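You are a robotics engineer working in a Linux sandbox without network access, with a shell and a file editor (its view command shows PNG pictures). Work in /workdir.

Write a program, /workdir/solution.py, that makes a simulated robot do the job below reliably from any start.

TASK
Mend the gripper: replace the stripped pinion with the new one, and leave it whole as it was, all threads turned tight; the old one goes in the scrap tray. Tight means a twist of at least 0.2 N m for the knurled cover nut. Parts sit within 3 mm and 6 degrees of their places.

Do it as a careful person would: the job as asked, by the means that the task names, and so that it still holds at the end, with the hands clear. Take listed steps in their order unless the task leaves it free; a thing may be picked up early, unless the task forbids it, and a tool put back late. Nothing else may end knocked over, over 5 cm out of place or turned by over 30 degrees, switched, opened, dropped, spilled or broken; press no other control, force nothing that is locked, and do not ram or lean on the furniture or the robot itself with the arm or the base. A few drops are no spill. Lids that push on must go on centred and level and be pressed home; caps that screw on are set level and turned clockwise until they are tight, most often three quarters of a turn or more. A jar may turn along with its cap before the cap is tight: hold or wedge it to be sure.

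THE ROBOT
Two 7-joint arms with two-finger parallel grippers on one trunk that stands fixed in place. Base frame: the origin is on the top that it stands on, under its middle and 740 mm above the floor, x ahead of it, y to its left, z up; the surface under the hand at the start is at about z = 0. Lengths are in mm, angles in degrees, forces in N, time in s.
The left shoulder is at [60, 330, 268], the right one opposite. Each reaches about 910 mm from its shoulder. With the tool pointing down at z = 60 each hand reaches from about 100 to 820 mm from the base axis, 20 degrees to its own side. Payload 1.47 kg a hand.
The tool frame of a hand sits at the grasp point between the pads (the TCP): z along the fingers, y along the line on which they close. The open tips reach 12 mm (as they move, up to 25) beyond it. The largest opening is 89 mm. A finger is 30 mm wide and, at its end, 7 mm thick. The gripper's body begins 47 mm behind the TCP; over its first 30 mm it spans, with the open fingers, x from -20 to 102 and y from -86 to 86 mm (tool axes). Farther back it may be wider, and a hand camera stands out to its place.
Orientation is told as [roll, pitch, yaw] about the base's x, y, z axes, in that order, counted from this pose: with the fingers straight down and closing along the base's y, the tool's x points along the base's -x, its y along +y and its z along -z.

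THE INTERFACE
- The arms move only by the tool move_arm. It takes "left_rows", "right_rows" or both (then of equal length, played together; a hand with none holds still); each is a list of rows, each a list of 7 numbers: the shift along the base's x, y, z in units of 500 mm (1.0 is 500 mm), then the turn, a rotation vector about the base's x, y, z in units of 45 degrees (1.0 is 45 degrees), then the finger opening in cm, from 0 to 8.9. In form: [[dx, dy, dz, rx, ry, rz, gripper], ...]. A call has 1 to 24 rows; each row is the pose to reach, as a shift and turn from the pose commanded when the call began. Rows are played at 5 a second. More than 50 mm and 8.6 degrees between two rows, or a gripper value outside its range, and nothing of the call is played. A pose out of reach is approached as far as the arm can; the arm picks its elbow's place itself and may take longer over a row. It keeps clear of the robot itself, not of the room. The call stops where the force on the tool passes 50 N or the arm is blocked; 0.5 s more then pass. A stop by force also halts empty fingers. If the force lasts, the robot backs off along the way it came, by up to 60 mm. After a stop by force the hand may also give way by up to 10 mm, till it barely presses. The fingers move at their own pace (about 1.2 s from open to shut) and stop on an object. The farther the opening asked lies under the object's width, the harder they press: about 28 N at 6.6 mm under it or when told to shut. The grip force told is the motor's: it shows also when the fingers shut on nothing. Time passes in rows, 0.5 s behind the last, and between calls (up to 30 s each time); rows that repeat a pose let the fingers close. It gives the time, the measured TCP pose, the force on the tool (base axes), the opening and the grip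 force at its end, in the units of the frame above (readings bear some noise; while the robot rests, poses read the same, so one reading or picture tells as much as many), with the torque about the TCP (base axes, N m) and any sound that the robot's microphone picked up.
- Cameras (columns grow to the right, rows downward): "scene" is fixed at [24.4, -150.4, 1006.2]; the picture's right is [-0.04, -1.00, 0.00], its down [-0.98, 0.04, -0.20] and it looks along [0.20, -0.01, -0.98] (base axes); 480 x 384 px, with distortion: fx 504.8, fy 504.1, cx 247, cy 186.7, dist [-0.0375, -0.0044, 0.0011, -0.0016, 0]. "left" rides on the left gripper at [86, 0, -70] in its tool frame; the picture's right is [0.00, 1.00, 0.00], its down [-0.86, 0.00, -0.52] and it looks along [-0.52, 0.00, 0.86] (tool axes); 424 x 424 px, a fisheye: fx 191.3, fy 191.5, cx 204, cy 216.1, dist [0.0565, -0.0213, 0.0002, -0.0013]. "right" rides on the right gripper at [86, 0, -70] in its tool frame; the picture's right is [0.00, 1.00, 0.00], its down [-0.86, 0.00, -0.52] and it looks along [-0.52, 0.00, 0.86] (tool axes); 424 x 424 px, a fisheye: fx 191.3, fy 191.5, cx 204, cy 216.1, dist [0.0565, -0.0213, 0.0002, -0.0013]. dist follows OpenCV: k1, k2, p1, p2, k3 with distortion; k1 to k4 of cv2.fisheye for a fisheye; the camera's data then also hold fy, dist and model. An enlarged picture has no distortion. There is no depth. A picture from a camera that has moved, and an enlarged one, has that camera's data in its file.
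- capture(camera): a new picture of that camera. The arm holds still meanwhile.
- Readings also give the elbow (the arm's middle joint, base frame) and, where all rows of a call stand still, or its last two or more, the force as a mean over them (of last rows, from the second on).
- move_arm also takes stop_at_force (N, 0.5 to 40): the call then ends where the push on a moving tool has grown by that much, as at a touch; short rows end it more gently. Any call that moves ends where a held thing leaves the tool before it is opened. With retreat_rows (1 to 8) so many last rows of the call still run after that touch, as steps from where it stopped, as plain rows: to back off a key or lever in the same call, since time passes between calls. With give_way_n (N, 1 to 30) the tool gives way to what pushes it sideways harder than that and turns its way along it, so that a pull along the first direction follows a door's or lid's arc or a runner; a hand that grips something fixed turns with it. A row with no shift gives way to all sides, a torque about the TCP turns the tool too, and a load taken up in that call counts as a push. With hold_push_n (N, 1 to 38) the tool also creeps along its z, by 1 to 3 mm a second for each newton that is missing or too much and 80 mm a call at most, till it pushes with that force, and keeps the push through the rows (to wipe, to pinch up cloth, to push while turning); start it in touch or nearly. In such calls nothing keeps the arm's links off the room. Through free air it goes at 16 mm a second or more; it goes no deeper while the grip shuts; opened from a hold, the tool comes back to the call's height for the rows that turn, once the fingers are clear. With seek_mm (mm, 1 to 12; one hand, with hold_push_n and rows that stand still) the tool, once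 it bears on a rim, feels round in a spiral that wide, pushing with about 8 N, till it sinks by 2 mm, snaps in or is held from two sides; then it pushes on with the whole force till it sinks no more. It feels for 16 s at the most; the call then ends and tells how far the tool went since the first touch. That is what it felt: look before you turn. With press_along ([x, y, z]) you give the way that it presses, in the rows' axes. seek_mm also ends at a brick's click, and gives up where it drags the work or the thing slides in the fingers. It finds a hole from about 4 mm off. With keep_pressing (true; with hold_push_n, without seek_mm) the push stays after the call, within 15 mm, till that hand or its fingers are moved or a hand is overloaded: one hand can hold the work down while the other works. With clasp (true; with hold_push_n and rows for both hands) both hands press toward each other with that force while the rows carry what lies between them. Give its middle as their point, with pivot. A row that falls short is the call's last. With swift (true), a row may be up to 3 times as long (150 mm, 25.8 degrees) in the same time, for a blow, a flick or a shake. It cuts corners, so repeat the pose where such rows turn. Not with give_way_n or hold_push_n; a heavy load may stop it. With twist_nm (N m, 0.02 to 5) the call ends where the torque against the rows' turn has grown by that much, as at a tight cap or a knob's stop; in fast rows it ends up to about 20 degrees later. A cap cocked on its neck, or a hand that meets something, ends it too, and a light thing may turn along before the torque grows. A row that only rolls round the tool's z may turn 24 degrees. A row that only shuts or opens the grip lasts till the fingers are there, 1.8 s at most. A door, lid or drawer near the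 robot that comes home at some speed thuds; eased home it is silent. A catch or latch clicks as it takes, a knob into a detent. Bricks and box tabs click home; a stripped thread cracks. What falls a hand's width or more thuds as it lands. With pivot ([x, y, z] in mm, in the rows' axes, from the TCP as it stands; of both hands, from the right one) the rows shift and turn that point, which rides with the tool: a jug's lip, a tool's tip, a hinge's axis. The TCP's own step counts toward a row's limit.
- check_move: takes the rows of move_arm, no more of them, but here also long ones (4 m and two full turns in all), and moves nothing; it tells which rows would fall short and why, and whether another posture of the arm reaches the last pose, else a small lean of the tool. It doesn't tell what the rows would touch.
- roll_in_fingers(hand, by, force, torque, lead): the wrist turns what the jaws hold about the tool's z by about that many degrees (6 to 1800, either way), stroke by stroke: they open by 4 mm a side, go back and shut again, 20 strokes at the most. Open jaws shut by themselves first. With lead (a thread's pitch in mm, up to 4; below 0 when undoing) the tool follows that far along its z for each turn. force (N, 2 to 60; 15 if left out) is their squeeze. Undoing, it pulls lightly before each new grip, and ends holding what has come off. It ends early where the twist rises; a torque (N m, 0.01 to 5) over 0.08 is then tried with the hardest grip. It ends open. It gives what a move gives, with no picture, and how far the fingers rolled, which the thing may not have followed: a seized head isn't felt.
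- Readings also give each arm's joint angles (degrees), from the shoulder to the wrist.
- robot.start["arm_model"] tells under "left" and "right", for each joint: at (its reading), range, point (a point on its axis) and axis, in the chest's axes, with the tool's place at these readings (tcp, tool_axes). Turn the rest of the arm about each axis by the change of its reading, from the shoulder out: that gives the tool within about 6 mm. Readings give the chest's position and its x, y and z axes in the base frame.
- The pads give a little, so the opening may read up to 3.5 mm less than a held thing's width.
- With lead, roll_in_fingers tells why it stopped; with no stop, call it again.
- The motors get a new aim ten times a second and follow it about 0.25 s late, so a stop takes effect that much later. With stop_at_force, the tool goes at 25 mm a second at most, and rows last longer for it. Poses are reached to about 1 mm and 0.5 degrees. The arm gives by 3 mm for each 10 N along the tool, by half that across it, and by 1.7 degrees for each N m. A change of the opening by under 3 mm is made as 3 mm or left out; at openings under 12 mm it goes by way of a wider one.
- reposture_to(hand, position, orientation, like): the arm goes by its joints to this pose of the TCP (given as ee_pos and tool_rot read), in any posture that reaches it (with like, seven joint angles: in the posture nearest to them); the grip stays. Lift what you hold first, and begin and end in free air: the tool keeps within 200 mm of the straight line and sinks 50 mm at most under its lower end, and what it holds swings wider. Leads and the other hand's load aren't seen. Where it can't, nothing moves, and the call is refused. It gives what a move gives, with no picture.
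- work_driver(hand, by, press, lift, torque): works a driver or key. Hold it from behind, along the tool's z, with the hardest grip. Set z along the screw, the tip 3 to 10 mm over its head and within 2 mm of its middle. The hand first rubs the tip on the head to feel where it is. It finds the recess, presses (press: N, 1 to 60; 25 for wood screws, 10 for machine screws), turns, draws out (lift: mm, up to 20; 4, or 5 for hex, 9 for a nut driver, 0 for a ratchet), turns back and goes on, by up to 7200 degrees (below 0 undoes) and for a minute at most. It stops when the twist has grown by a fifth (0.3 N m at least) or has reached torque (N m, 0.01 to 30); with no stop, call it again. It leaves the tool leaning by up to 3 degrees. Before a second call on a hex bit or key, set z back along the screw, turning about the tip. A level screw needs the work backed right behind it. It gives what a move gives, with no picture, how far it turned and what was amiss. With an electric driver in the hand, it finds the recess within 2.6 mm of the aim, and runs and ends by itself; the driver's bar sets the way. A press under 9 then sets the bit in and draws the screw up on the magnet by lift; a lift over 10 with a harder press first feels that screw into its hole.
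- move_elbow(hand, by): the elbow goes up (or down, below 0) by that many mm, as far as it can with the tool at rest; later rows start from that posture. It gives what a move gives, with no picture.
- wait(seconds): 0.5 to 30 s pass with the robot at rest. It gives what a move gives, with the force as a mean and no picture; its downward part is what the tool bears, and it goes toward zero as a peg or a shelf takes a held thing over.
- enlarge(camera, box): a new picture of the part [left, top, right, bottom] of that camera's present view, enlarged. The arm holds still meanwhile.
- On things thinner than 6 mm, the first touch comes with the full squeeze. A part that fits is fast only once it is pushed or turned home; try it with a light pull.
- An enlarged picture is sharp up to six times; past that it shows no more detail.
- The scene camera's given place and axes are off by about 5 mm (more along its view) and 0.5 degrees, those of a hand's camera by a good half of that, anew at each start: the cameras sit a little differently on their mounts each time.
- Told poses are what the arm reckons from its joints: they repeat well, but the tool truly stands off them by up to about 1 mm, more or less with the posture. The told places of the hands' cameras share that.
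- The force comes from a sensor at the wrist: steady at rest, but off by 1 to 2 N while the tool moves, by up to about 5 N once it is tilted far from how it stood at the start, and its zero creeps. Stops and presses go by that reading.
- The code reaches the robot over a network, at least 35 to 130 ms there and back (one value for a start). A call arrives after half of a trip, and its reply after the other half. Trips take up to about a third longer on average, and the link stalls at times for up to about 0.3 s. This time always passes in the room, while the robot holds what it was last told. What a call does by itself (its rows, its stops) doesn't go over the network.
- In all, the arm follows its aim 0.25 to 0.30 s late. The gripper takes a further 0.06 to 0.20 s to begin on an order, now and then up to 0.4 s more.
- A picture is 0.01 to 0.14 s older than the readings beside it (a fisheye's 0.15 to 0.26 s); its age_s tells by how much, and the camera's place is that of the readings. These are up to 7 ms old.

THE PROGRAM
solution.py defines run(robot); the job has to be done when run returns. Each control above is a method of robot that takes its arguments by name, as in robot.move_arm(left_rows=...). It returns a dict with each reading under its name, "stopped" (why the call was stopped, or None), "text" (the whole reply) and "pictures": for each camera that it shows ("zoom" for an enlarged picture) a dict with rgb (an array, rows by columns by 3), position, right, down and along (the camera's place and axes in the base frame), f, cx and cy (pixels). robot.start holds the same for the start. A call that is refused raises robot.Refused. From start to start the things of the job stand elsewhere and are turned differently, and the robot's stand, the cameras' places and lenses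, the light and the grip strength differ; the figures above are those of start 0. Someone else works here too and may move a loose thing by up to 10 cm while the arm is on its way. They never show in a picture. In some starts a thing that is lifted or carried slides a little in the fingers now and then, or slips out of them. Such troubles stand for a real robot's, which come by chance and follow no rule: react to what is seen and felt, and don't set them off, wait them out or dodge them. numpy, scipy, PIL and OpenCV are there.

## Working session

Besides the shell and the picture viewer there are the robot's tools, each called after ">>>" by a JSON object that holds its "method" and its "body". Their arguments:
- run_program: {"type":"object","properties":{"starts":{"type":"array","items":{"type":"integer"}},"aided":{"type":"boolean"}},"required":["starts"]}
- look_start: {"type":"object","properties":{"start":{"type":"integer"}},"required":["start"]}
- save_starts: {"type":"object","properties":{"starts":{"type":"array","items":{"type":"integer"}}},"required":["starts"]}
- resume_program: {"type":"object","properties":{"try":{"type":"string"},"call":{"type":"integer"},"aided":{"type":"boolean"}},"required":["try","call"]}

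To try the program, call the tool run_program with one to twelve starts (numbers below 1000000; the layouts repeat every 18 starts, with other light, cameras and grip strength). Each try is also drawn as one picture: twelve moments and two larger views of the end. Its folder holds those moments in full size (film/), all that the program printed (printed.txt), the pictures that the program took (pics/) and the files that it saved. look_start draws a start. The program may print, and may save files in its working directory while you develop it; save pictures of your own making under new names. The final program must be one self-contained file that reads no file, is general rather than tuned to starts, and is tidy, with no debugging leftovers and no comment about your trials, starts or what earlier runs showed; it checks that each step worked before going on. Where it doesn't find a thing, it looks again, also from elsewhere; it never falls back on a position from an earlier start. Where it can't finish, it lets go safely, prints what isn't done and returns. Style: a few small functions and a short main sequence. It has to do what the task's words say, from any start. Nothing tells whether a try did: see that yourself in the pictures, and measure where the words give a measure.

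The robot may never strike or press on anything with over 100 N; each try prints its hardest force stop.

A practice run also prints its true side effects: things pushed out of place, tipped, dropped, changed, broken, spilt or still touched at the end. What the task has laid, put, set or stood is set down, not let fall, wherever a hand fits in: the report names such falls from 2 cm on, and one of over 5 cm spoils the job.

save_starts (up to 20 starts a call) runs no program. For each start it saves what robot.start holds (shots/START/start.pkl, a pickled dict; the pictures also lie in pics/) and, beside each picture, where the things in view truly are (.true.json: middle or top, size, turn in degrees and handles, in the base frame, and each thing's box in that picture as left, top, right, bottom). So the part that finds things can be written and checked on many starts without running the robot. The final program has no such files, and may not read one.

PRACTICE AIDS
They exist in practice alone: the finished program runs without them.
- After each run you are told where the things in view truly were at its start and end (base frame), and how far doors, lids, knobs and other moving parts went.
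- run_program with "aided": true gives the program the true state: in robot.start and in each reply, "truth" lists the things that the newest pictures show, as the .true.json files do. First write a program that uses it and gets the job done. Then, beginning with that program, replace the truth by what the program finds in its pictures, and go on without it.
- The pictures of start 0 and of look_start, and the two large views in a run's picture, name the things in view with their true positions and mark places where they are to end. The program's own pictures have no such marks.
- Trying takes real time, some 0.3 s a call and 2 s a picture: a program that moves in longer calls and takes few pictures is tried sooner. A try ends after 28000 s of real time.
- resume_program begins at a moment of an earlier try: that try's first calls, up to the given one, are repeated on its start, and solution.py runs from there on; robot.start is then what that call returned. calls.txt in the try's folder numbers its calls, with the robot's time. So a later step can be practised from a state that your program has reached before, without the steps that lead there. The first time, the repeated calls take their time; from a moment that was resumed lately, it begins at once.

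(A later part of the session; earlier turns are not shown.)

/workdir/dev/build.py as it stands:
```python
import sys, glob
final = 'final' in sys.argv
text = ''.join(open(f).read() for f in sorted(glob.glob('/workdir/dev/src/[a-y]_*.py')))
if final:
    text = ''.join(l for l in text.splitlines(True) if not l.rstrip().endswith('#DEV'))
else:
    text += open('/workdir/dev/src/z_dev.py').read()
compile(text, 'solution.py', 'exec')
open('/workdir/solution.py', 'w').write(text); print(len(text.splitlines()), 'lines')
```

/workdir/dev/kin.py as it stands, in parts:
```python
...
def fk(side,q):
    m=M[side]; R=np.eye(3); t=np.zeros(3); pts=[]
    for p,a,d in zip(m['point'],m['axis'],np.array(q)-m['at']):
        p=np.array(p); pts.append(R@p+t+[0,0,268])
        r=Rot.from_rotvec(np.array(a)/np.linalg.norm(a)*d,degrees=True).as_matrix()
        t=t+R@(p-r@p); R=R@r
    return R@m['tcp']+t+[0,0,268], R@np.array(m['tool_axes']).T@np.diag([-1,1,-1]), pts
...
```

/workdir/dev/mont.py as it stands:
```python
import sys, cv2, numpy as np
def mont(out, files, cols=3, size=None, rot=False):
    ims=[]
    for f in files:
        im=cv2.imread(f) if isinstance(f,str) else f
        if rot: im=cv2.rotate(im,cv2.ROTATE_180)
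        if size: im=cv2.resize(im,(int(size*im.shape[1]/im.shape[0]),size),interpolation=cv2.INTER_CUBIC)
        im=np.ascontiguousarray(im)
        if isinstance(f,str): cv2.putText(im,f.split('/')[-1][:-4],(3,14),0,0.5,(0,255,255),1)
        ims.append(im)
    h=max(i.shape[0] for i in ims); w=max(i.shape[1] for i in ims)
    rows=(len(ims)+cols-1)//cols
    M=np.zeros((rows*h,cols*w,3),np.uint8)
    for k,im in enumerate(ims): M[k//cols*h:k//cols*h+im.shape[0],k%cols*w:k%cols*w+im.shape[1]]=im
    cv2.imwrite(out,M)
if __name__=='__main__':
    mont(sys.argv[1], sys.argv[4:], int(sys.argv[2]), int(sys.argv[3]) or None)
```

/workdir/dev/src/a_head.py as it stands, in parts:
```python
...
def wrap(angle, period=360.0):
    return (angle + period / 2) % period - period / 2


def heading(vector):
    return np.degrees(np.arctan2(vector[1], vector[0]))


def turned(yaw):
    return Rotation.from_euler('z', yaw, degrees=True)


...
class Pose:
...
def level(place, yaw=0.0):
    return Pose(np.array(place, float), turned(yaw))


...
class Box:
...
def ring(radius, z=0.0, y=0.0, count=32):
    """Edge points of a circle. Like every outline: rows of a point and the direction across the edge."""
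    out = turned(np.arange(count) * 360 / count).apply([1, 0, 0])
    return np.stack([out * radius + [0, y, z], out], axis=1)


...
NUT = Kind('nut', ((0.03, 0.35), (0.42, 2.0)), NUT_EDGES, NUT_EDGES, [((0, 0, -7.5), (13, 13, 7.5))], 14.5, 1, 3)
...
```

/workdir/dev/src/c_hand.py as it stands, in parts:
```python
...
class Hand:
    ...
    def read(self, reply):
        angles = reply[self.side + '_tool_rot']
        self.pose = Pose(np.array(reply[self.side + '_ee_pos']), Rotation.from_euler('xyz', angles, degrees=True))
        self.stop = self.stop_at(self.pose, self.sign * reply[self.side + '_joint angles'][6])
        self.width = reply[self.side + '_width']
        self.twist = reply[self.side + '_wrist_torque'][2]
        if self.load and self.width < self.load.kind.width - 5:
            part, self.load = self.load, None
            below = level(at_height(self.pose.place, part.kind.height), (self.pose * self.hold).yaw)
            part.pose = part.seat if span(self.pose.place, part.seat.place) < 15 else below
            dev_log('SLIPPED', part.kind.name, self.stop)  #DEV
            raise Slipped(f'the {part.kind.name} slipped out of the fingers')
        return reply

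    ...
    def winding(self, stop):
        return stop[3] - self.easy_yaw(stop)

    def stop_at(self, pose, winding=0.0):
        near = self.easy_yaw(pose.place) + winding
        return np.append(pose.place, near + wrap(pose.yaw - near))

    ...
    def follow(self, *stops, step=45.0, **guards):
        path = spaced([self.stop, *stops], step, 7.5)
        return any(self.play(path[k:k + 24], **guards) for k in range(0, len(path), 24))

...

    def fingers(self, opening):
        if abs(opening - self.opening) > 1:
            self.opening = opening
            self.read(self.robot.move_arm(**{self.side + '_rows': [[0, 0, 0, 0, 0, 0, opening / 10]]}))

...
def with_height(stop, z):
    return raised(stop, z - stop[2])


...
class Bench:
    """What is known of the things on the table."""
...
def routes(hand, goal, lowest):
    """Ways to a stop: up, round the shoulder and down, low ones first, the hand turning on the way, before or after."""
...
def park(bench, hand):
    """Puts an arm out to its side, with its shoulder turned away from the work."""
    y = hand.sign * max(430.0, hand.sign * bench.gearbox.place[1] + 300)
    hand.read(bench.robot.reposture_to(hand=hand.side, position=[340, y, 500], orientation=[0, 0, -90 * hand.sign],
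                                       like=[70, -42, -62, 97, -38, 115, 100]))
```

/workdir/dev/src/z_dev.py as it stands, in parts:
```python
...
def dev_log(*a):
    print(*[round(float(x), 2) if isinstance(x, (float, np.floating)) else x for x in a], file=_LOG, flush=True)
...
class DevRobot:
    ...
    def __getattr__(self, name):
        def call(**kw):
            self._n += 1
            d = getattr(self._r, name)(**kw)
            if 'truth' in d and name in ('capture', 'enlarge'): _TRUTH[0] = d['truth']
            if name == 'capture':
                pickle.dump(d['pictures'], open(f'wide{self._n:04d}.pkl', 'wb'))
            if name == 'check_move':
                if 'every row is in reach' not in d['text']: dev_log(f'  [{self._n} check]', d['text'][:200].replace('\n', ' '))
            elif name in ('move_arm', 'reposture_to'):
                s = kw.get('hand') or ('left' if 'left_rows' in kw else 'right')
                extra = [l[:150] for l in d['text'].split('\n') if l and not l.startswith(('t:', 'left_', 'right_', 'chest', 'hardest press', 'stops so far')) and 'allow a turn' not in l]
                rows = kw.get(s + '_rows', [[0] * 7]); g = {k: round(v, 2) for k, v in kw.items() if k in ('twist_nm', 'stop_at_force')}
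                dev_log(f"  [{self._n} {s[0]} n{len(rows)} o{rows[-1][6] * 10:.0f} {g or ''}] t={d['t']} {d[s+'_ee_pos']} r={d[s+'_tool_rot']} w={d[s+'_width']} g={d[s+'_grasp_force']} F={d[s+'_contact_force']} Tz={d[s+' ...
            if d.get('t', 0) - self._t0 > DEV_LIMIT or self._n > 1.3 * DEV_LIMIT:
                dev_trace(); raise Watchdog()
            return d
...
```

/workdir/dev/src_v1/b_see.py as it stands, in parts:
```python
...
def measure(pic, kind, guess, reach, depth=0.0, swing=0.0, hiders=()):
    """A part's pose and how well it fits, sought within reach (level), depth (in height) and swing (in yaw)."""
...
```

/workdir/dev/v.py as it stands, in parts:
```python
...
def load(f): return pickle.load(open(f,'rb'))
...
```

```bash
cd /workdir/dev; cat > t8.py <<'E'
from kin import *
def ik3(P,yaw,j3,q0):
    Rt=Rot.from_euler('z',yaw,degrees=True)
    def res(q):
        p,R,_=fk('left',q); return np.r_[p-P,(Rot.from_matrix(R)*Rt.inv()).as_rotvec(degrees=True),q[2]-j3]
    f=least_squares(res,q0); return f.x, f.cost
for z in (200,330):
  for rad in (180,250,330,390,450,550,650):
    P=np.array([60+rad*np.cos(-0.7),330+rad*np.sin(-0.7),z]); yaw=140
    q0,c=ik3(P,yaw,0,[40,10,0,96,0,80,0]); q=q0; out=[]
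    for j3 in (20,40,60,80,100,130):
        q,c=ik3(P,yaw,j3,q)
        if c>1: out.append(f'{j3}: none'); continue
        ps=np.array([fk('left',q0+(q-q0)*s)[0]-P for s in np.linspace(0,1,11)])
        out.append(f'{j3}: j2 {q[1]:.0f} h{np.hypot(*ps[:,:2].T).max():.0f} v{ps[:,2].min():.0f}')
    print(z,rad,q0.round(),' | '.join(out))
E
python3 t8.py
```

```text
200 180 [ 40. -66.   0. 167.  -0.  79.   0.] 20: j2 -70 h2 v0 | 40: j2 -94 h21 v0 | 60: none | 80: none | 100: none | 130: none
200 250 [ 40. -45.  -0. 159.  -0.  67.   0.] 20: j2 -48 h1 v0 | 40: j2 -60 h7 v-0 | 60: none | 80: none | 100: none | 130: j2 81 h159 v-140
200 330 [ 40. -26.   0. 146.  -0.  59.   0.] 20: j2 -27 h0 v0 | 40: j2 -34 h2 v-0 | 60: j2 -66 h22 v0 | 80: none | 100: none | 130: j2 42 h80 v-145
200 390 [ 40. -13.  -0. 136.  -0.  58.   0.] 20: j2 -14 h0 v-0 | 40: j2 -18 h1 v-0 | 60: j2 -28 h4 v-0 | 80: none | 100: none | 130: j2 21 h33 v-97
200 450 [ 40.  -2.  -0. 124.  -0.  58.   0.] 20: j2 -2 h0 v-0 | 40: j2 -3 h0 v-0 | 60: j2 -4 h1 v-0 | 80: j2 -13 h4 v-0 | 100: j2 13 h10 v-43 | 130: j2 3 h3 v-17
200 550 [ 40.  17.   0. 101.  -0.  63.   0.] 20: j2 17 h0 v-2 | 40: j2 21 h3 v-11 | 60: j2 29 h10 v-32 | 80: j2 45 h36 v-77 | 100: j2 70 h100 v-133 | 130: j2 102 h216 v-167
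200 650 [40. 38.  0. 67. -0. 74.  0.] 20: j2 40 h1 v-4 | 40: j2 44 h7 v-17 | 60: j2 52 h21 v-39 | 80: j2 64 h50 v-67 | 100: j2 76 h93 v-93 | 130: j2 93 h177 v-118
330 180 [ 40. -60.  -0. 143.  -0.  97.   0.] 20: j2 -67 h9 v-0 | 40: none | 60: none | 80: none | 100: none | 130: none
330 250 [ 40. -45.   0. 137.  -0.  88.   0.] 20: j2 -49 h4 v0 | 40: none | 60: none | 80: none | 100: none | 130: none
330 330 [ 40. -29.  -0. 127.  -0.  82.   0.] 20: j2 -31 h2 v-0 | 40: j2 -42 h12 v-0 | 60: none | 80: none | 100: none | 130: none
330 390 [ 40. -17.  -0. 118.  -0.  79.   0.] 20: j2 -19 h1 v0 | 40: j2 -24 h4 v-0 | 60: none | 80: none | 100: none | 130: j2 31 h20 v-135
330 450 [ 40.  -6.  -0. 107.  -0.  79.   0.] 20: j2 -6 h0 v-0 | 40: j2 -8 h1 v-0 | 60: j2 -13 h3 v-0 | 80: none | 100: none | 130: j2 9 h4 v-51
330 550 [40. 15.  0. 82. -0. 84.  0.] 20: j2 15 h0 v-2 | 40: j2 18 h1 v-9 | 60: j2 24 h5 v-25 | 80: j2 36 h20 v-58 | 100: j2 55 h58 v-103 | 130: j2 80 h149 v-139
330 650 [ 40.  52.   0.  23.  -0. 105.   0.] 20: j2 52 h1 v-2 | 40: j2 54 h3 v-6 | 60: j2 57 h8 v-13 | 80: j2 60 h17 v-19 | 100: j2 63 h28 v-25 | 130: j2 67 h50 v-31
```

```bash
cd /workdir; cat > dev/elb.py <<'E'
import re, sys, numpy as np
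def rows(run):
    for l in open(f'/workdir/runs/{run}/log.txt'):
        m = re.match(r"\s+\[(\d+) l n(\d+) o(\d+) .*?t=([\d.]+) \[(.*?)\] r=\[(.*?)\].* j7=([-\d.]+) E=\[(.*?)\]", l)
        if m: yield int(m[1]), int(m[2]), int(m[3]), np.array(eval(m[5])), eval(m[6])[2], float(m[7]), np.array(eval(m[8]))
S = np.array([60, 330, 268])
run, lo, hi = sys.argv[1], int(sys.argv[2]), int(sys.argv[3])
for n, k, o, p, yaw, j7, E in rows(run):
    if lo <= n <= hi and k > 3:
        d = p - S; b = np.degrees(np.arctan2(d[1], d[0])); u = d[:2] / np.hypot(*d[:2]); e = E - S
        print(n, 'rows', k, 'o', o, p, 'rad', round(np.hypot(*d[:2])), 'wind', round((yaw - b) % 360 - 180), 'j7', j7, 'along', round(e[:2] @ u), 'side', round(u[0] * e[1] - u[1] * e[0]))
E
python3 dev/elb.py 016_start10 560 800; python3 dev/elb.py 016_start0 420 540
```

```text
561 rows 11 o 36 [ 128.1 -149.2   79.1] rad 484 wind 2 j7 -26.8 along 129 side -139
565 rows 8 o 36 [ 128.  -148.5   28.7] rad 483 wind 3 j7 -28.9 along 153 side -139
567 rows 6 o 0 [ 127.7 -148.4   35.8] rad 483 wind 3 j7 -28.5 along 149 side -137
570 rows 11 o 0 [340.9 -55.2 140.3] rad 477 wind -82 j7 -96.3 along 91 side -75
575 rows 9 o 0 [340.4 -55.7 120.8] rad 477 wind -81 j7 -98.3 along 101 side -85
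582 rows 9 o 36 [340.  -55.2 200.3] rad 476 wind -81 j7 -89.8 along 69 side -48
586 rows 9 o 36 [341.2 -55.3 171.7] rad 477 wind -82 j7 -94.6 along 80 side -63
590 rows 8 o 36 [339.7 -54.7 121.5] rad 476 wind -82 j7 -100.0 along 100 side -85
592 rows 11 o 36 [339.8 -55.2 121.5] rad 476 wind 155 j7 113.0 along 122 side -229
597 rows 14 o 0 [340.7 -55.6 120.3] rad 477 wind -155 j7 -166.7 along 100 side -57
600 rows 14 o 36 [340.7 -56.1 120.4] rad 477 wind 155 j7 112.8 along 121 side -230
605 rows 14 o 0 [340.2 -55.1 119.6] rad 476 wind -155 j7 -166.7 along 100 side -57
608 rows 14 o 36 [341.4 -55.  120. ] rad 477 wind 155 j7 112.5 along 122 side -232
613 rows 14 o 0 [340.7 -55.3 118.8] rad 477 wind -155 j7 -167.4 along 101 side -57
616 rows 14 o 36 [340.1 -55.7 118.3] rad 477 wind 155 j7 112.7 along 122 side -230
621 rows 14 o 0 [340.6 -55.6 118.6] rad 477 wind -155 j7 -166.7 along 101 side -57
624 rows 14 o 36 [340.1 -56.  118.3] rad 477 wind 155 j7 112.6 along 121 side -230
629 rows 14 o 0 [340.2 -55.  117.2] rad 476 wind -155 j7 -167.6 along 101 side -57
632 rows 14 o 36 [341.3 -55.1 117.8] rad 477 wind 155 j7 112.6 along 123 side -231
637 rows 14 o 0 [340.3 -55.2 115.3] rad 476 wind -155 j7 -167.4 along 102 side -58
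640 rows 14 o 36 [340.  -55.2 115.6] rad 476 wind 155 j7 112.6 along 123 side -233
645 rows 14 o 0 [341.1 -55.9 115. ] rad 477 wind -155 j7 -167.4 along 104 side -60
648 rows 14 o 36 [341.2 -55.6 114.9] rad 477 wind 155 j7 112.3 along 123 side -232
653 rows 14 o 0 [340.7 -56.4 115.3] rad 478 wind 146 j7 104.1 along 122 side -227
661 rows 8 o 0 [340.3 -55.3 115. ] rad 476 wind 65 j7 28.6 along 115 side -192
666 rows 12 o 0 [340.8 -55.4 114.8] rad 477 wind 35 j7 1.1 along 113 side -175
673 rows 9 o 36 [ 487.6 -148.1  199.5] rad 641 wind -1 j7 -21.4 along 227 side -100
677 rows 11 o 36 [ 487.3 -147.9   79.5] rad 641 wind -1 j7 -26.1 along 240 side -120
681 rows 8 o 36 [ 486.6 -148.1   29. ] rad 641 wind -1 j7 -26.7 along 248 side -121
683 rows 6 o 0 [ 486.6 -147.6   36.5] rad 640 wind -1 j7 -26.7 along 247 side -121
686 rows 22 o 0 [ 274.2 -122.2  142. ] rad 500 wind 109 j7 71.9 along 131 side -200
691 rows 10 o 0 [ 272.  -123.3  127.8] rad 500 wind 110 j7 71.9 along 133 side -202
698 rows 9 o 0 [ 272.2 -123.8  127.8] rad 501 wind 109 j7 71.6 along 133 side -202
705 rows 10 o 0 [ 273.7 -122.2  124.8] rad 500 wind 109 j7 71.8 along 133 side -203
712 rows 9 o 36 [ 274.4 -122.6  200.2] rad 501 wind 109 j7 74.6 along 120 side -190
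716 rows 9 o 36 [ 274.6 -121.5  171. ] rad 500 wind 110 j7 74.6 along 123 side -195
720 rows 8 o 36 [ 273.9 -122.4  121.3] rad 500 wind 110 j7 72.9 along 134 side -201
727 rows 14 o 0 [ 274.5 -122.2  120.7] rad 500 wind -155 j7 -164.7 along 119 side -49
730 rows 14 o 36 [ 274.7 -122.1  120.3] rad 500 wind 155 j7 116.1 along 135 side -208
735 rows 14 o 0 [ 273.8 -121.8  120.5] rad 500 wind -155 j7 -165.0 along 120 side -49
738 rows 14 o 36 [ 274.  -122.1  120. ] rad 500 wind 155 j7 117.1 along 134 side -206
743 rows 14 o 0 [ 273.8 -121.5  119.1] rad 500 wind -155 j7 -164.9 along 119 side -45
746 rows 14 o 36 [ 273.9 -121.6  118.5] rad 500 wind 155 j7 117.1 along 135 side -202
751 rows 14 o 0 [ 273.9 -121.7  117.8] rad 500 wind -155 j7 -164.7 along 119 side -45
754 rows 14 o 36 [ 275.1 -121.4  118.7] rad 500 wind 155 j7 116.5 along 134 side -203
759 rows 14 o 0 [ 274.7 -122.1  116.1] rad 500 wind -155 j7 -165.1 along 122 side -47
762 rows 14 o 36 [ 273.8 -122.6  117. ] rad 501 wind 155 j7 117.3 along 135 side -204
767 rows 14 o 0 [ 274.  -121.7  115.5] rad 500 wind -155 j7 -164.5 along 121 side -45
770 rows 14 o 36 [ 274.4 -121.9  115.6] rad 500 wind 155 j7 117.1 along 134 side -204
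775 rows 14 o 0 [ 274.  -121.4  115.6] rad 500 wind -154 j7 -164.4 along 121 side -50
779 rows 14 o 36 [ 274.5 -120.9  115.5] rad 499 wind 155 j7 116.4 along 136 side -208
783 rows 8 o 0 [ 273.9 -121.8  115.3] rad 500 wind 65 j7 35.2 along 128 side -155
788 rows 12 o 0 [ 274.4 -122.   115.2] rad 500 wind 64 j7 33.9 along 128 side -154
795 rows 14 o 36 [373.1 115.3 400.2] rad 380 wind 35 j7 14.6 along -16 side -115
799 rows 9 o 36 [373.5 114.2 400. ] rad 381 wind 34 j7 14.4 along -15 side -114
424 rows 9 o 36 [ 104.8 -157.8  200.5] rad 490 wind 0 j7 -0.9 along 78 side -3
428 rows 11 o 36 [ 105.3 -157.8   79.5] rad 490 wind 2 j7 -1.2 along 132 side -15
432 rows 8 o 36 [ 103.7 -158.7   30.2] rad 491 wind 2 j7 -2.2 along 160 side -17
434 rows 6 o 0 [ 103.8 -158.4   37.1] rad 490 wind 2 j7 -1.9 along 156 side -17
437 rows 19 o 0 [ 257.9 -180.   140.8] rad 547 wind -112 j7 -113.1 along 148 side -9
442 rows 9 o 0 [ 258.2 -179.6  121.7] rad 547 wind -112 j7 -113.3 along 156 side -9
449 rows 9 o 36 [ 258.5 -179.7  200.6] rad 547 wind -111 j7 -112.3 along 131 side -6
453 rows 9 o 36 [ 258.3 -179.6  171.6] rad 547 wind -112 j7 -113.2 along 139 side -5
457 rows 8 o 36 [ 258.1 -178.7  121.1] rad 546 wind -112 j7 -113.2 along 155 side -5
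459 rows 12 o 36 [ 258.3 -179.1  120.9] rad 546 wind 155 j7 136.1 along 157 side -92
464 rows 14 o 0 [ 257.9 -179.2  121.1] rad 546 wind -155 j7 -154.8 along 155 side 1
467 rows 14 o 36 [ 258.5 -179.3  120.6] rad 547 wind 155 j7 136.6 along 158 side -91
472 rows 14 o 0 [ 258.  -179.1  119.6] rad 546 wind -155 j7 -154.7 along 156 side 3
475 rows 14 o 36 [ 258.2 -179.   119.5] rad 546 wind 155 j7 137.2 along 158 side -90
480 rows 14 o 0 [ 258.  -179.1  118.8] rad 546 wind -155 j7 -154.6 along 157 side 2
483 rows 14 o 36 [ 257.9 -179.3  119. ] rad 546 wind 155 j7 137.1 along 158 side -90
488 rows 14 o 0 [ 258.2 -179.5  117.8] rad 547 wind -155 j7 -154.4 along 157 side 3
491 rows 14 o 36 [ 258.4 -179.2  117.3] rad 546 wind 155 j7 136.6 along 159 side -90
496 rows 14 o 0 [ 258.1 -179.2  117.7] rad 546 wind -155 j7 -153.7 along 155 side 7
499 rows 14 o 36 [ 258.2 -179.5  118.1] rad 547 wind 155 j7 137.0 along 158 side -89
504 rows 14 o 0 [ 258.  -179.4  115.4] rad 547 wind -155 j7 -153.9 along 156 side 5
507 rows 14 o 36 [ 257.2 -179.4  116.1] rad 546 wind 155 j7 137.3 along 159 side -88
512 rows 14 o 0 [ 258.5 -179.4  114.9] rad 547 wind -155 j7 -153.8 along 157 side 6
515 rows 14 o 36 [ 258.3 -179.2  114.5] rad 546 wind 155 j7 136.4 along 160 side -89
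520 rows 14 o 0 [ 258.2 -179.8  115.4] rad 547 wind 149 j7 132.1 along 160 side -84
528 rows 8 o 0 [ 257.4 -179.3  115.4] rad 546 wind 65 j7 54.3 along 157 side -52
533 rows 12 o 0 [ 258.  -179.5  115.3] rad 547 wind 53 j7 43.4 along 158 side -47
540 rows 17 o 36 [424.3 201.8 200.1] rad 386 wind 5 j7 19.6 along -15 side 82
```

```bash
cd /workdir/dev; python3 - <<'E'
import re
p='src/c_hand.py'; s=open(p).read()
s=s.replace("""        self.stop = self.stop_at(self.pose, self.sign * reply[self.side + '_joint angles'][6])
""","""        self.joints = reply[self.side + '_joint angles']
        self.stop = self.stop_at(self.pose, self.sign * self.joints[6])
""")
s=s.replace("""    def fingers(self, opening):
""","""    def reposture(self, stop, like):
        self.read(self.robot.reposture_to(hand=self.side, position=stop[:3].tolist(), orientation=[0, 0, wrap(stop[3])],
                                          like=[float(angle) for angle in like]))

    def straighten(self):
        \"\"\"Turns the shoulder back in line with the hand, which keeps its place.\"\"\"
        aside = heading(self.stop[:3] - self.shoulder)
        self.reposture(self.stop, [-self.sign * aside, self.joints[1], 0, self.joints[3], 0, self.joints[5],
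                                   self.sign * self.winding(self.stop)])

    def fingers(self, opening):
""")
open(p,'w').write(s)
p='src/z_dev.py'; s=open(p).read()
s=s.replace("""j7={d[s+'_joint angles'][6]} E=""","""J={[round(v) for v in d[s+'_joint angles']]} j7={d[s+'_joint angles'][6]} E=""")
open(p,'w').write(s)
E
python3 build.py; cat >> ../solution.py <<'E'
def run(robot):
    robot = DevRobot(robot); bench = Bench(robot); hand = bench.worker
    for h in bench.hands: h.follow(with_height(h.stop, 400))
    bench.gearbox = level([305, -180, 101], 90); park(bench, bench.helper)
    def go(rad, bearing, z, wind):
        goal = np.append(hand.shoulder + turned(bearing).apply([rad, 0, z]), bearing + 180 + wind)
        route = next(routes(hand, goal, z))
        try: hand.follow(*route)
        except Trouble as e: dev_log(e)
    def fix():
        try: hand.straighten()
        except robot.Refused as e: dev_log('REFUSED', e)
    for legs in ([(546, -69, 300, 50), (546, -69, 200, 50), (386, -19, 200, 5)], [(450, -19, 200, 5), (450, -80, 200, 100)], [(450, -20, 200, -100), (600, -20, 200, -100)],
                 [(450, -20, 200, 0), (450, -80, 200, 0), (620, -80, 200, 120)], [(230, -30, 200, 0)], [(450, -30, 200, 0), (450, -85, 200, 0), (230, -30, 200, 0)],
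                 [(450, -10, 200, 0), (450, -85, 200, -140), (400, -85, 200, -140), (560, -30, 200, 140)]):
        dev_log('--', legs)
        for leg in legs: go(*leg)
        fix()
E
```

```text
1176 lines
```

>>> {"method": "run_program", "body": {"starts": [0], "aided": true}}

```text
start 0: the program ran to its end; ended at 93 s after 33 calls; force stops 1, the hardest at 50 N; side effects: none; picture: runs/023_start0/film.png
truly, at the start (base frame, mm): gripper jaw middle [298.0, -152.0, 105.0], turned -90.0 degrees; gripper jaw middle [312.0, -208.0, 105.0], turned 90.0 degrees; new pinion middle [329.0, -365.0, 13.0], turned 102.0 degrees; gear cover middle [305.0, -180.0, 91.0], turned -90.0 degrees; knurled cover nut middle [258.0, -180.0, 93.0], turned -90.0 degrees; knurled cover nut middle [352.0, -180.0, 93.0], turned -90.0 degrees; stripped pinion middle [305.0, -180.0, 83.0], turned -90.0 degrees; scrap top [227.0, -1.0, 4.0], turned -79.0 degrees; leaflet middle [520.0, -124.0, 133.0], turned -90.0 degrees; scrap tray middle [227.0, -1.0, 14.0], turned -79.0 degrees
truly, at the end (base frame, mm): gripper jaw middle [298.0, -152.0, 105.0], turned -90.0 degrees; gripper jaw middle [312.0, -208.0, 105.0], turned 90.0 degrees; new pinion middle [329.0, -365.0, 13.0], turned 102.0 degrees; gear cover middle [305.0, -180.0, 91.0], turned -90.0 degrees; knurled cover nut middle [258.0, -180.0, 93.0], turned -90.0 degrees; knurled cover nut middle [352.0, -180.0, 93.0], turned -90.0 degrees; stripped pinion middle [305.0, -180.0, 83.0], turned -90.0 degrees; scrap top [227.0, -1.0, 4.0], turned -79.0 degrees; leaflet middle [564.0, -104.0, 133.0], turned -99.0 degrees; scrap tray middle [227.0, -1.0, 14.0], turned -79.0 degrees
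```

```bash
cd /workdir; sed 's/ w=.*J=/ J=/' runs/023_start0/log.txt | cut -c1-220
```

```text
  [1 l n1 o89 ] t=0.8 [318.6, -35.6, 399.5] r=[0.1, 0.0, 0.0] J=[48, -4, 6, 93, 0, 91, -126] j7=-125.6 E=[76, 304, 564]
  [2 r n2 o89 ] t=1.8 [453.4, -468.6, 400.0] r=[0.0, -0.1, 0.1] J=[-68, -14, 41, 100, 9, 91, 152] j7=152.0 E=[79, -285, 562]
  [3 r n1 o0 ] t=5.0 [340.0, -480.0, 499.7] r=[0.2, -0.2, 89.9] J=[54, -39, -41, 89, -28, 119, 96] j7=95.5 E=[-2, -476, 520]
-- [(546, -69, 300, 50), (546, -69, 200, 50), (386, -19, 200, 5)]
  [4 l n24 o89 ] t=10.4 [266.3, -163.0, 300.5] r=[0.1, 0.0, 141.0] J=[56, 11, 13, 92, -2, 78, 30] j7=30.0 E=[110, 235, 546]
  [5 l n3 o89 ] t=11.6 [256.1, -178.9, 300.4] r=[0.1, 0.0, 161.0] J=[58, 14, 12, 89, -3, 78, 52] j7=51.8 E=[112, 224, 541]
  [6 l n11 o89 ] t=14.4 [255.5, -179.1, 199.6] r=[0.1, -0.1, 160.9] J=[58, 16, 12, 102, -4, 63, 52] j7=52.4 E=[120, 214, 536]
  [7 l n17 o89 ] t=18.4 [424.2, 203.5, 200.0] r=[0.0, 0.2, 166.1] J=[33, -15, -13, 137, -4, 57, 9] j7=8.6 E=[45, 354, 564]
  [8 l n1 o0 ] t=19.4 [424.2, 203.5, 200.0] r=[-0.1, 0.2, 166.1] J=[22, -14, -3, 137, -1, 57, 6] j7=6.1 E=[41, 341, 565]
-- [(450, -19, 200, 5), (450, -80, 200, 100)]
  [9 l n8 o89 ] t=21.6 [485.6, 183.3, 199.3] r=[0.0, -0.4, 166.1] J=[22, -2, -3, 124, 0, 58, 5] j7=5.2 E=[102, 316, 562]
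  [10 l n17 o89 ] t=25.6 [136.9, -112.6, 200.8] r=[0.2, 0.0, -160.2] J=[49, -3, 30, 124, 2, 58, 99] j7=98.8 E=[61, 288, 563]
  [11 l n1 o0 ] t=27.1 [137.0, -112.6, 201.0] r=[0.2, 0.0, -160.2] J=[67, -2, 13, 124, 1, 58, 99] j7=99.4 E=[65, 289, 563]
-- [(450, -20, 200, -100), (600, -20, 200, -100)]
  [12 l n24 o89 ] t=32.5 [474.8, 158.7, 200.1] r=[-0.3, 0.2, 66.0] J=[39, -2, -16, 124, -1, 58, -91] j7=-91.1 E=[99, 318, 563]
  [13 l n1 o89 ] t=33.4 [482.5, 176.2, 199.6] r=[0.3, -0.1, 59.9] J=[38, -2, -18, 124, -1, 58, -100] j7=-99.5 E=[101, 318, 563]
  [14 l n9 o89 ] t=36.0 [622.4, 125.8, 200.1] r=[0.1, -0.1, 59.8] J=[35, 28, -19, 86, 9, 68, -106] j7=-105.9 E=[217, 242, 505] stopped in row 9 (left hand): the force on the tool passed its limit at 50 N (the readings ar
the left arm was held up: stopped in row 9 (left hand): the force on the tool passed its limit at 50 N (the readings are from after the stop); the commanded pose is now the measured one
  [16 l n1 o0 ] t=38.3 [622.4, 126.2, 199.7] r=[0.1, 0.0, 59.8] J=[19, 26, 1, 86, 0, 67, -100] j7=-99.9 E=[227, 271, 508]
-- [(450, -20, 200, 0), (450, -80, 200, 0), (620, -80, 200, 120)]
  [17 l n17 o89 ] t=42.3 [482.9, 175.5, 200.9] r=[0.0, 0.3, 160.1] J=[26, -2, -6, 124, 0, 58, 0] j7=0.5 E=[99, 317, 563]
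  [18 l n17 o89 ] t=46.3 [137.6, -112.6, 199.3] r=[-0.2, -0.2, 100.1] J=[54, -2, 26, 124, 1, 58, 0] j7=-0.5 E=[63, 287, 563]
  [19 l n17 o89 ] t=49.9 [162.3, -250.0, 199.5] r=[-0.3, 0.0, -161.6] J=[68, 25, 15, 89, -7, 67, 103] j7=102.6 E=[111, 167, 512] left hand out of reach, approached as far as the arm can: row 15 (row 15: the arm would mee
the left arm was held up: out of reach
  [20 l n1 o0 ] t=51.0 [162.1, -249.6, 199.5] r=[-0.2, 0.0, -161.7] J=[79, 24, 1, 89, 0, 66, 99] j7=98.6 E=[91, 164, 513]
-- [(230, -30, 200, 0)]
  [21 l n17 o89 ] t=55.0 [259.2, 215.2, 199.8] r=[0.3, 0.1, 150.4] J=[52, -54, -19, 161, -16, 72, 16] j7=15.8 E=[-54, 504, 481]
  [22 l n1 o0 ] t=56.2 [259.1, 215.3, 199.4] r=[-0.1, -0.1, 150.2] J=[30, -51, 0, 161, 0, 70, 0] j7=0.0 E=[-109, 425, 494]
-- [(450, -30, 200, 0), (450, -85, 200, 0), (230, -30, 200, 0)]
  [23 l n9 o89 ] t=58.6 [449.7, 104.6, 200.2] r=[-0.1, -0.2, 150.3] J=[29, -2, 2, 124, 0, 58, 0] j7=0.4 E=[97, 308, 563]
  [24 l n17 o89 ] t=62.6 [98.9, -117.4, 200.3] r=[0.2, 0.2, 95.1] J=[54, -3, 30, 124, 2, 58, -1] j7=-1.3 E=[57, 289, 563]
  [25 l n15 o89 ] t=66.3 [258.8, 214.8, 199.7] r=[0.2, 0.2, 149.8] J=[28, -51, 1, 161, 1, 70, -1] j7=-1.4 E=[-112, 422, 493]
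  [26 l n1 o0 ] t=67.1 [258.8, 214.8, 199.7] r=[0.1, 0.1, 149.6] J=[29, -51, 1, 161, 1, 70, -1] j7=-1.4 E=[-111, 422, 493]
-- [(450, -10, 200, 0), (450, -85, 200, -140), (400, -85, 200, -140), (560, -30, 200, 140)]
  [27 l n9 o89 ] t=69.5 [503.7, 252.0, 199.8] r=[0.2, -0.1, 169.9] J=[17, -2, -7, 124, 0, 58, 0] j7=-0.1 E=[103, 324, 563]
  [28 l n24 o89 ] t=74.9 [256.8, -72.9, 200.4] r=[0.0, -0.2, 15.6] J=[44, -2, 20, 124, 1, 58, -101] j7=-101.0 E=[74, 292, 563]
  [29 l n9 o89 ] t=77.3 [99.1, -118.6, 199.7] r=[-0.1, 0.0, -44.8] J=[55, -2, 30, 124, 1, 58, -141] j7=-140.8 E=[58, 287, 563]
  [30 l n9 o89 ] t=79.7 [94.6, -68.3, 200.0] r=[-0.1, 0.0, -44.8] J=[60, -13, 24, 134, 6, 58, -145] j7=-144.8 E=[33, 334, 564]
  [31 l n24 o89 ] t=85.1 [317.8, -74.6, 200.4] r=[0.3, -0.1, 122.3] J=[39, 4, 19, 117, -1, 59, 0] j7=0.5 E=[103, 274, 557]
  [32 l n24 o89 ] t=91.3 [544.8, 49.8, 200.0] r=[0.1, -0.1, -70.0] J=[34, 18, -5, 98, 2, 63, 139] j7=139.0 E=[180, 254, 529]
  [33 l n1 o0 ] t=93.0 [545.0, 49.8, 200.1] r=[0.1, -0.1, -70.0] J=[30, 18, 0, 98, 0, 63, 140] j7=140.0 E=[183, 258, 530]
```

```bash
cd /workdir/dev; cat v.py | head -40; cat t7.py
```

```text
import pickle, sys, time, json
exec(open('/workdir/dev/src/a_head.py').read()); exec(open('/workdir/dev/src/b_see.py').read())
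from mont import mont
def dev_fit(*a): pass
def dev_log(*a): pass
def dev_note(*a): pass
np.set_printoptions(precision=2, suppress=True, linewidth=200)
def load(f): return pickle.load(open(f,'rb'))
def drawn(pic, outline, pose, text=''):
    im = pic['rgb'][:,:,::-1].copy()
    for p in project(pic, pose(outline[:,0])):
        if np.isfinite(p).all() and abs(p).max()<2000: cv2.circle(im, tuple((p*16).astype(int)), 14, (0,0,255), -1, cv2.LINE_AA, 4)
    cv2.putText(im, text, (3,14), 0, 0.5, (0,255,255), 1)
    return im
def txt(p): return f"{p.place} yaw {p.yaw:.1f} tilt {p.tilt:.1f}"
from v import *
import glob
def P(t): return Pose(np.array(t[0]), Rotation.from_quat(t[1]))
K={k.name:k for k in (NUT,COVER,NEW_PINION,OLD_PINION,CLOSED)}
for run in ['011_start9','011_start11','011_start13']:
  for f in sorted(glob.glob(f'/workdir/runs/{run}/fit*.pkl')):
    d=load(f)
    if 'pinion' not in d['kind']: continue
    o=dict(d['options']); o['hiders']=[Box(P(p),h) for p,h in o['hiders']]
    k=K[d['kind']]
    held=o['depth']==8
    g=P(d['guess'])
    if held:
        k=replace(k,outline=k.shaded)
        if not first: continue
    first = not held
    pose,score=measure(d['pic'],k,g,**o)
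    ray=g.place-d['pic']['position']; ray/=np.linalg.norm(ray)
    print(f[-22:-4],d['kind'],'held' if held else o['depth'],'d guess',pose.place-g.place,round(wrap(pose.yaw-g.yaw),2),'ray',round((pose.place-g.place)@ray,2),'score',round(score,2),' d old',pose.place-P(d['pose']).place)
```

```bash
cd /workdir/dev; cat > t9.py <<'E'
from v import *
import glob, re
def P(t): return Pose(np.array(t[0]), Rotation.from_quat(t[1]))
for run in ['016_start0','016_start10']:
  log=open(f'/workdir/runs/{run}/log.txt').read()
  for f in sorted(glob.glob(f'/workdir/runs/{run}/fit*.pkl')):
    d=load(f)
    if d['kind']!='nut': continue
    o=dict(d['options']); o['hiders']=[Box(P(p),h) for p,h in o['hiders']]
    m=re.search(f[-10:-4]+r'.*TRUE (\[.*?\]) top (\S+)',log); top=float(m[2])
    g=P(d['guess']); out=[]
    depth=o['depth']; o['depth']=depth or 6
    for ri,ro in ((3.3,12.5),(3.3,12.75),(3.3,12.9),(3.0,12.8)):
        k=replace(NUT,outline=np.concatenate([ring(ri,count=24),ring(ro,count=48)]))
        pose,score=measure(d['pic'],k,g,**o)
        out.append(f'{pose.place[2]-top:5.1f} ({score:.2f})')
    print(f[-22:-4],depth,top,*out)
E
python3 t9.py; python3 mont.py /tmp/m.png 4 330 ../runs/016_start10/fit0{65,66,69,72,73,75,78}.jpg ../runs/016_start0/fit032.jpg
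```

```text
/016_start0/fit005 0.0 101.0   1.4 (0.73)  -1.6 (0.72)  -3.5 (0.71)  -2.1 (0.56)
/016_start0/fit006 0.0 101.0   2.9 (0.61)   0.4 (0.60)  -1.3 (0.59)  -0.2 (0.46)
/016_start0/fit007 0.0 15.0   2.8 (0.69)   0.6 (0.69)  -0.2 (0.68)  -0.2 (0.52)
/016_start0/fit008 0.0 101.0  -0.7 (0.72)  -3.9 (0.69)  -5.9 (0.68)  -4.7 (0.56)
/016_start0/fit009 0.0 101.0  -1.2 (0.69)  -3.4 (0.69)  -4.4 (0.67)  -4.1 (0.55)
/016_start0/fit010 0.0 15.0  -2.0 (0.63)  -4.7 (0.61)  -6.3 (0.59)  -5.1 (0.47)
/016_start0/fit030 0.0 15.0   3.4 (0.68)  -1.8 (0.66)  -5.0 (0.64)  -3.2 (0.57)
/016_start0/fit031 0.0 15.0   2.8 (0.73)   1.3 (0.72)  -0.0 (0.72)  -0.6 (0.59)
/016_start0/fit032 8 126.0  -0.7 (0.51)  -2.6 (0.50)  -3.6 (0.48)  -3.2 (0.35)
/016_start0/fit033 14 107.0   2.2 (0.71)   0.0 (0.71)  -1.2 (0.72)   0.4 (0.63)
/016_start0/fit034 0.0 107.0   2.8 (0.74)  -0.1 (0.73)  -1.9 (0.74)   0.7 (0.60)
/016_start0/fit035 0.0 107.0   2.2 (0.66)  -0.2 (0.66)  -1.6 (0.66)   0.2 (0.62)
/016_start0/fit036 14 101.0   2.1 (0.66)  -0.3 (0.65)  -1.9 (0.64)  -0.6 (0.53)
/016_start0/fit037 0.0 15.0  -4.4 (0.61)  -9.7 (0.59) -12.6 (0.58) -10.9 (0.48)
/016_start0/fit038 0.0 15.0  -1.2 (0.64)  -3.8 (0.63)  -5.4 (0.61)  -4.3 (0.48)
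016_start10/fit005 0.0 101.0  -1.0 (0.71)  -3.7 (0.69)  -5.6 (0.67)  -5.0 (0.52)
016_start10/fit006 0.0 101.0   2.4 (0.72)   0.0 (0.71)  -1.5 (0.71)  -0.7 (0.60)
016_start10/fit007 0.0 15.0   2.9 (0.69)   0.9 (0.69)  -0.6 (0.68)   0.2 (0.61)
016_start10/fit008 0.0 101.0   3.2 (0.69)   0.3 (0.68)  -1.7 (0.67)   0.8 (0.55)
016_start10/fit009 0.0 101.0   3.0 (0.62)   0.5 (0.62)  -1.0 (0.61)   0.6 (0.50)
016_start10/fit010 0.0 15.0   3.6 (0.71)   2.0 (0.72)   0.6 (0.72)   0.8 (0.58)
016_start10/fit063 0.0 15.0   4.2 (0.71)  -0.2 (0.69)  -3.4 (0.68)  -1.2 (0.64)
016_start10/fit064 0.0 15.0   2.8 (0.61)   0.4 (0.61)  -1.3 (0.61)  -0.0 (0.54)
016_start10/fit065 8 126.0  -0.1 (0.53)  -1.7 (0.52)  -2.5 (0.50)  -2.1 (0.39)
016_start10/fit066 14 107.0   2.3 (0.75)   0.1 (0.75)  -1.4 (0.74)   0.6 (0.62)
016_start10/fit067 0.0 107.0   2.9 (0.71)   0.2 (0.70)  -1.7 (0.70)   0.0 (0.61)
016_start10/fit068 0.0 107.0   2.1 (0.76)  -0.2 (0.76)  -1.6 (0.76)   0.5 (0.66)
016_start10/fit069 14 101.0   2.7 (0.62)   0.2 (0.61)  -1.3 (0.60)  -0.1 (0.50)
016_start10/fit070 0.0 15.0  -4.5 (0.63)  -9.4 (0.61) -12.7 (0.60) -11.1 (0.50)
016_start10/fit071 0.0 15.0   3.1 (0.63)   1.0 (0.64)  -0.1 (0.64)   0.3 (0.53)
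016_start10/fit072 8 124.0   1.9 (0.57)   0.9 (0.60)   0.2 (0.58)   1.0 (0.48)
016_start10/fit073 8 122.0   2.1 (0.57)   1.5 (0.59)   0.8 (0.57)  -2.0 (0.36)
016_start10/fit074 8 123.0   0.3 (0.54)   0.2 (0.59)  -0.3 (0.58)   0.3 (0.50)
016_start10/fit075 14 107.0   2.8 (0.66)   0.3 (0.66)  -1.1 (0.65)  -0.1 (0.53)
016_start10/fit076 0.0 107.0   1.3 (0.70)  -1.2 (0.69)  -3.1 (0.69)  -1.9 (0.57)
016_start10/fit077 0.0 107.0   2.6 (0.65)   0.1 (0.65)  -1.3 (0.65)  -0.2 (0.56)
016_start10/fit078 14 101.0   2.7 (0.67)   0.2 (0.66)  -1.2 (0.65)   0.3 (0.53)
```

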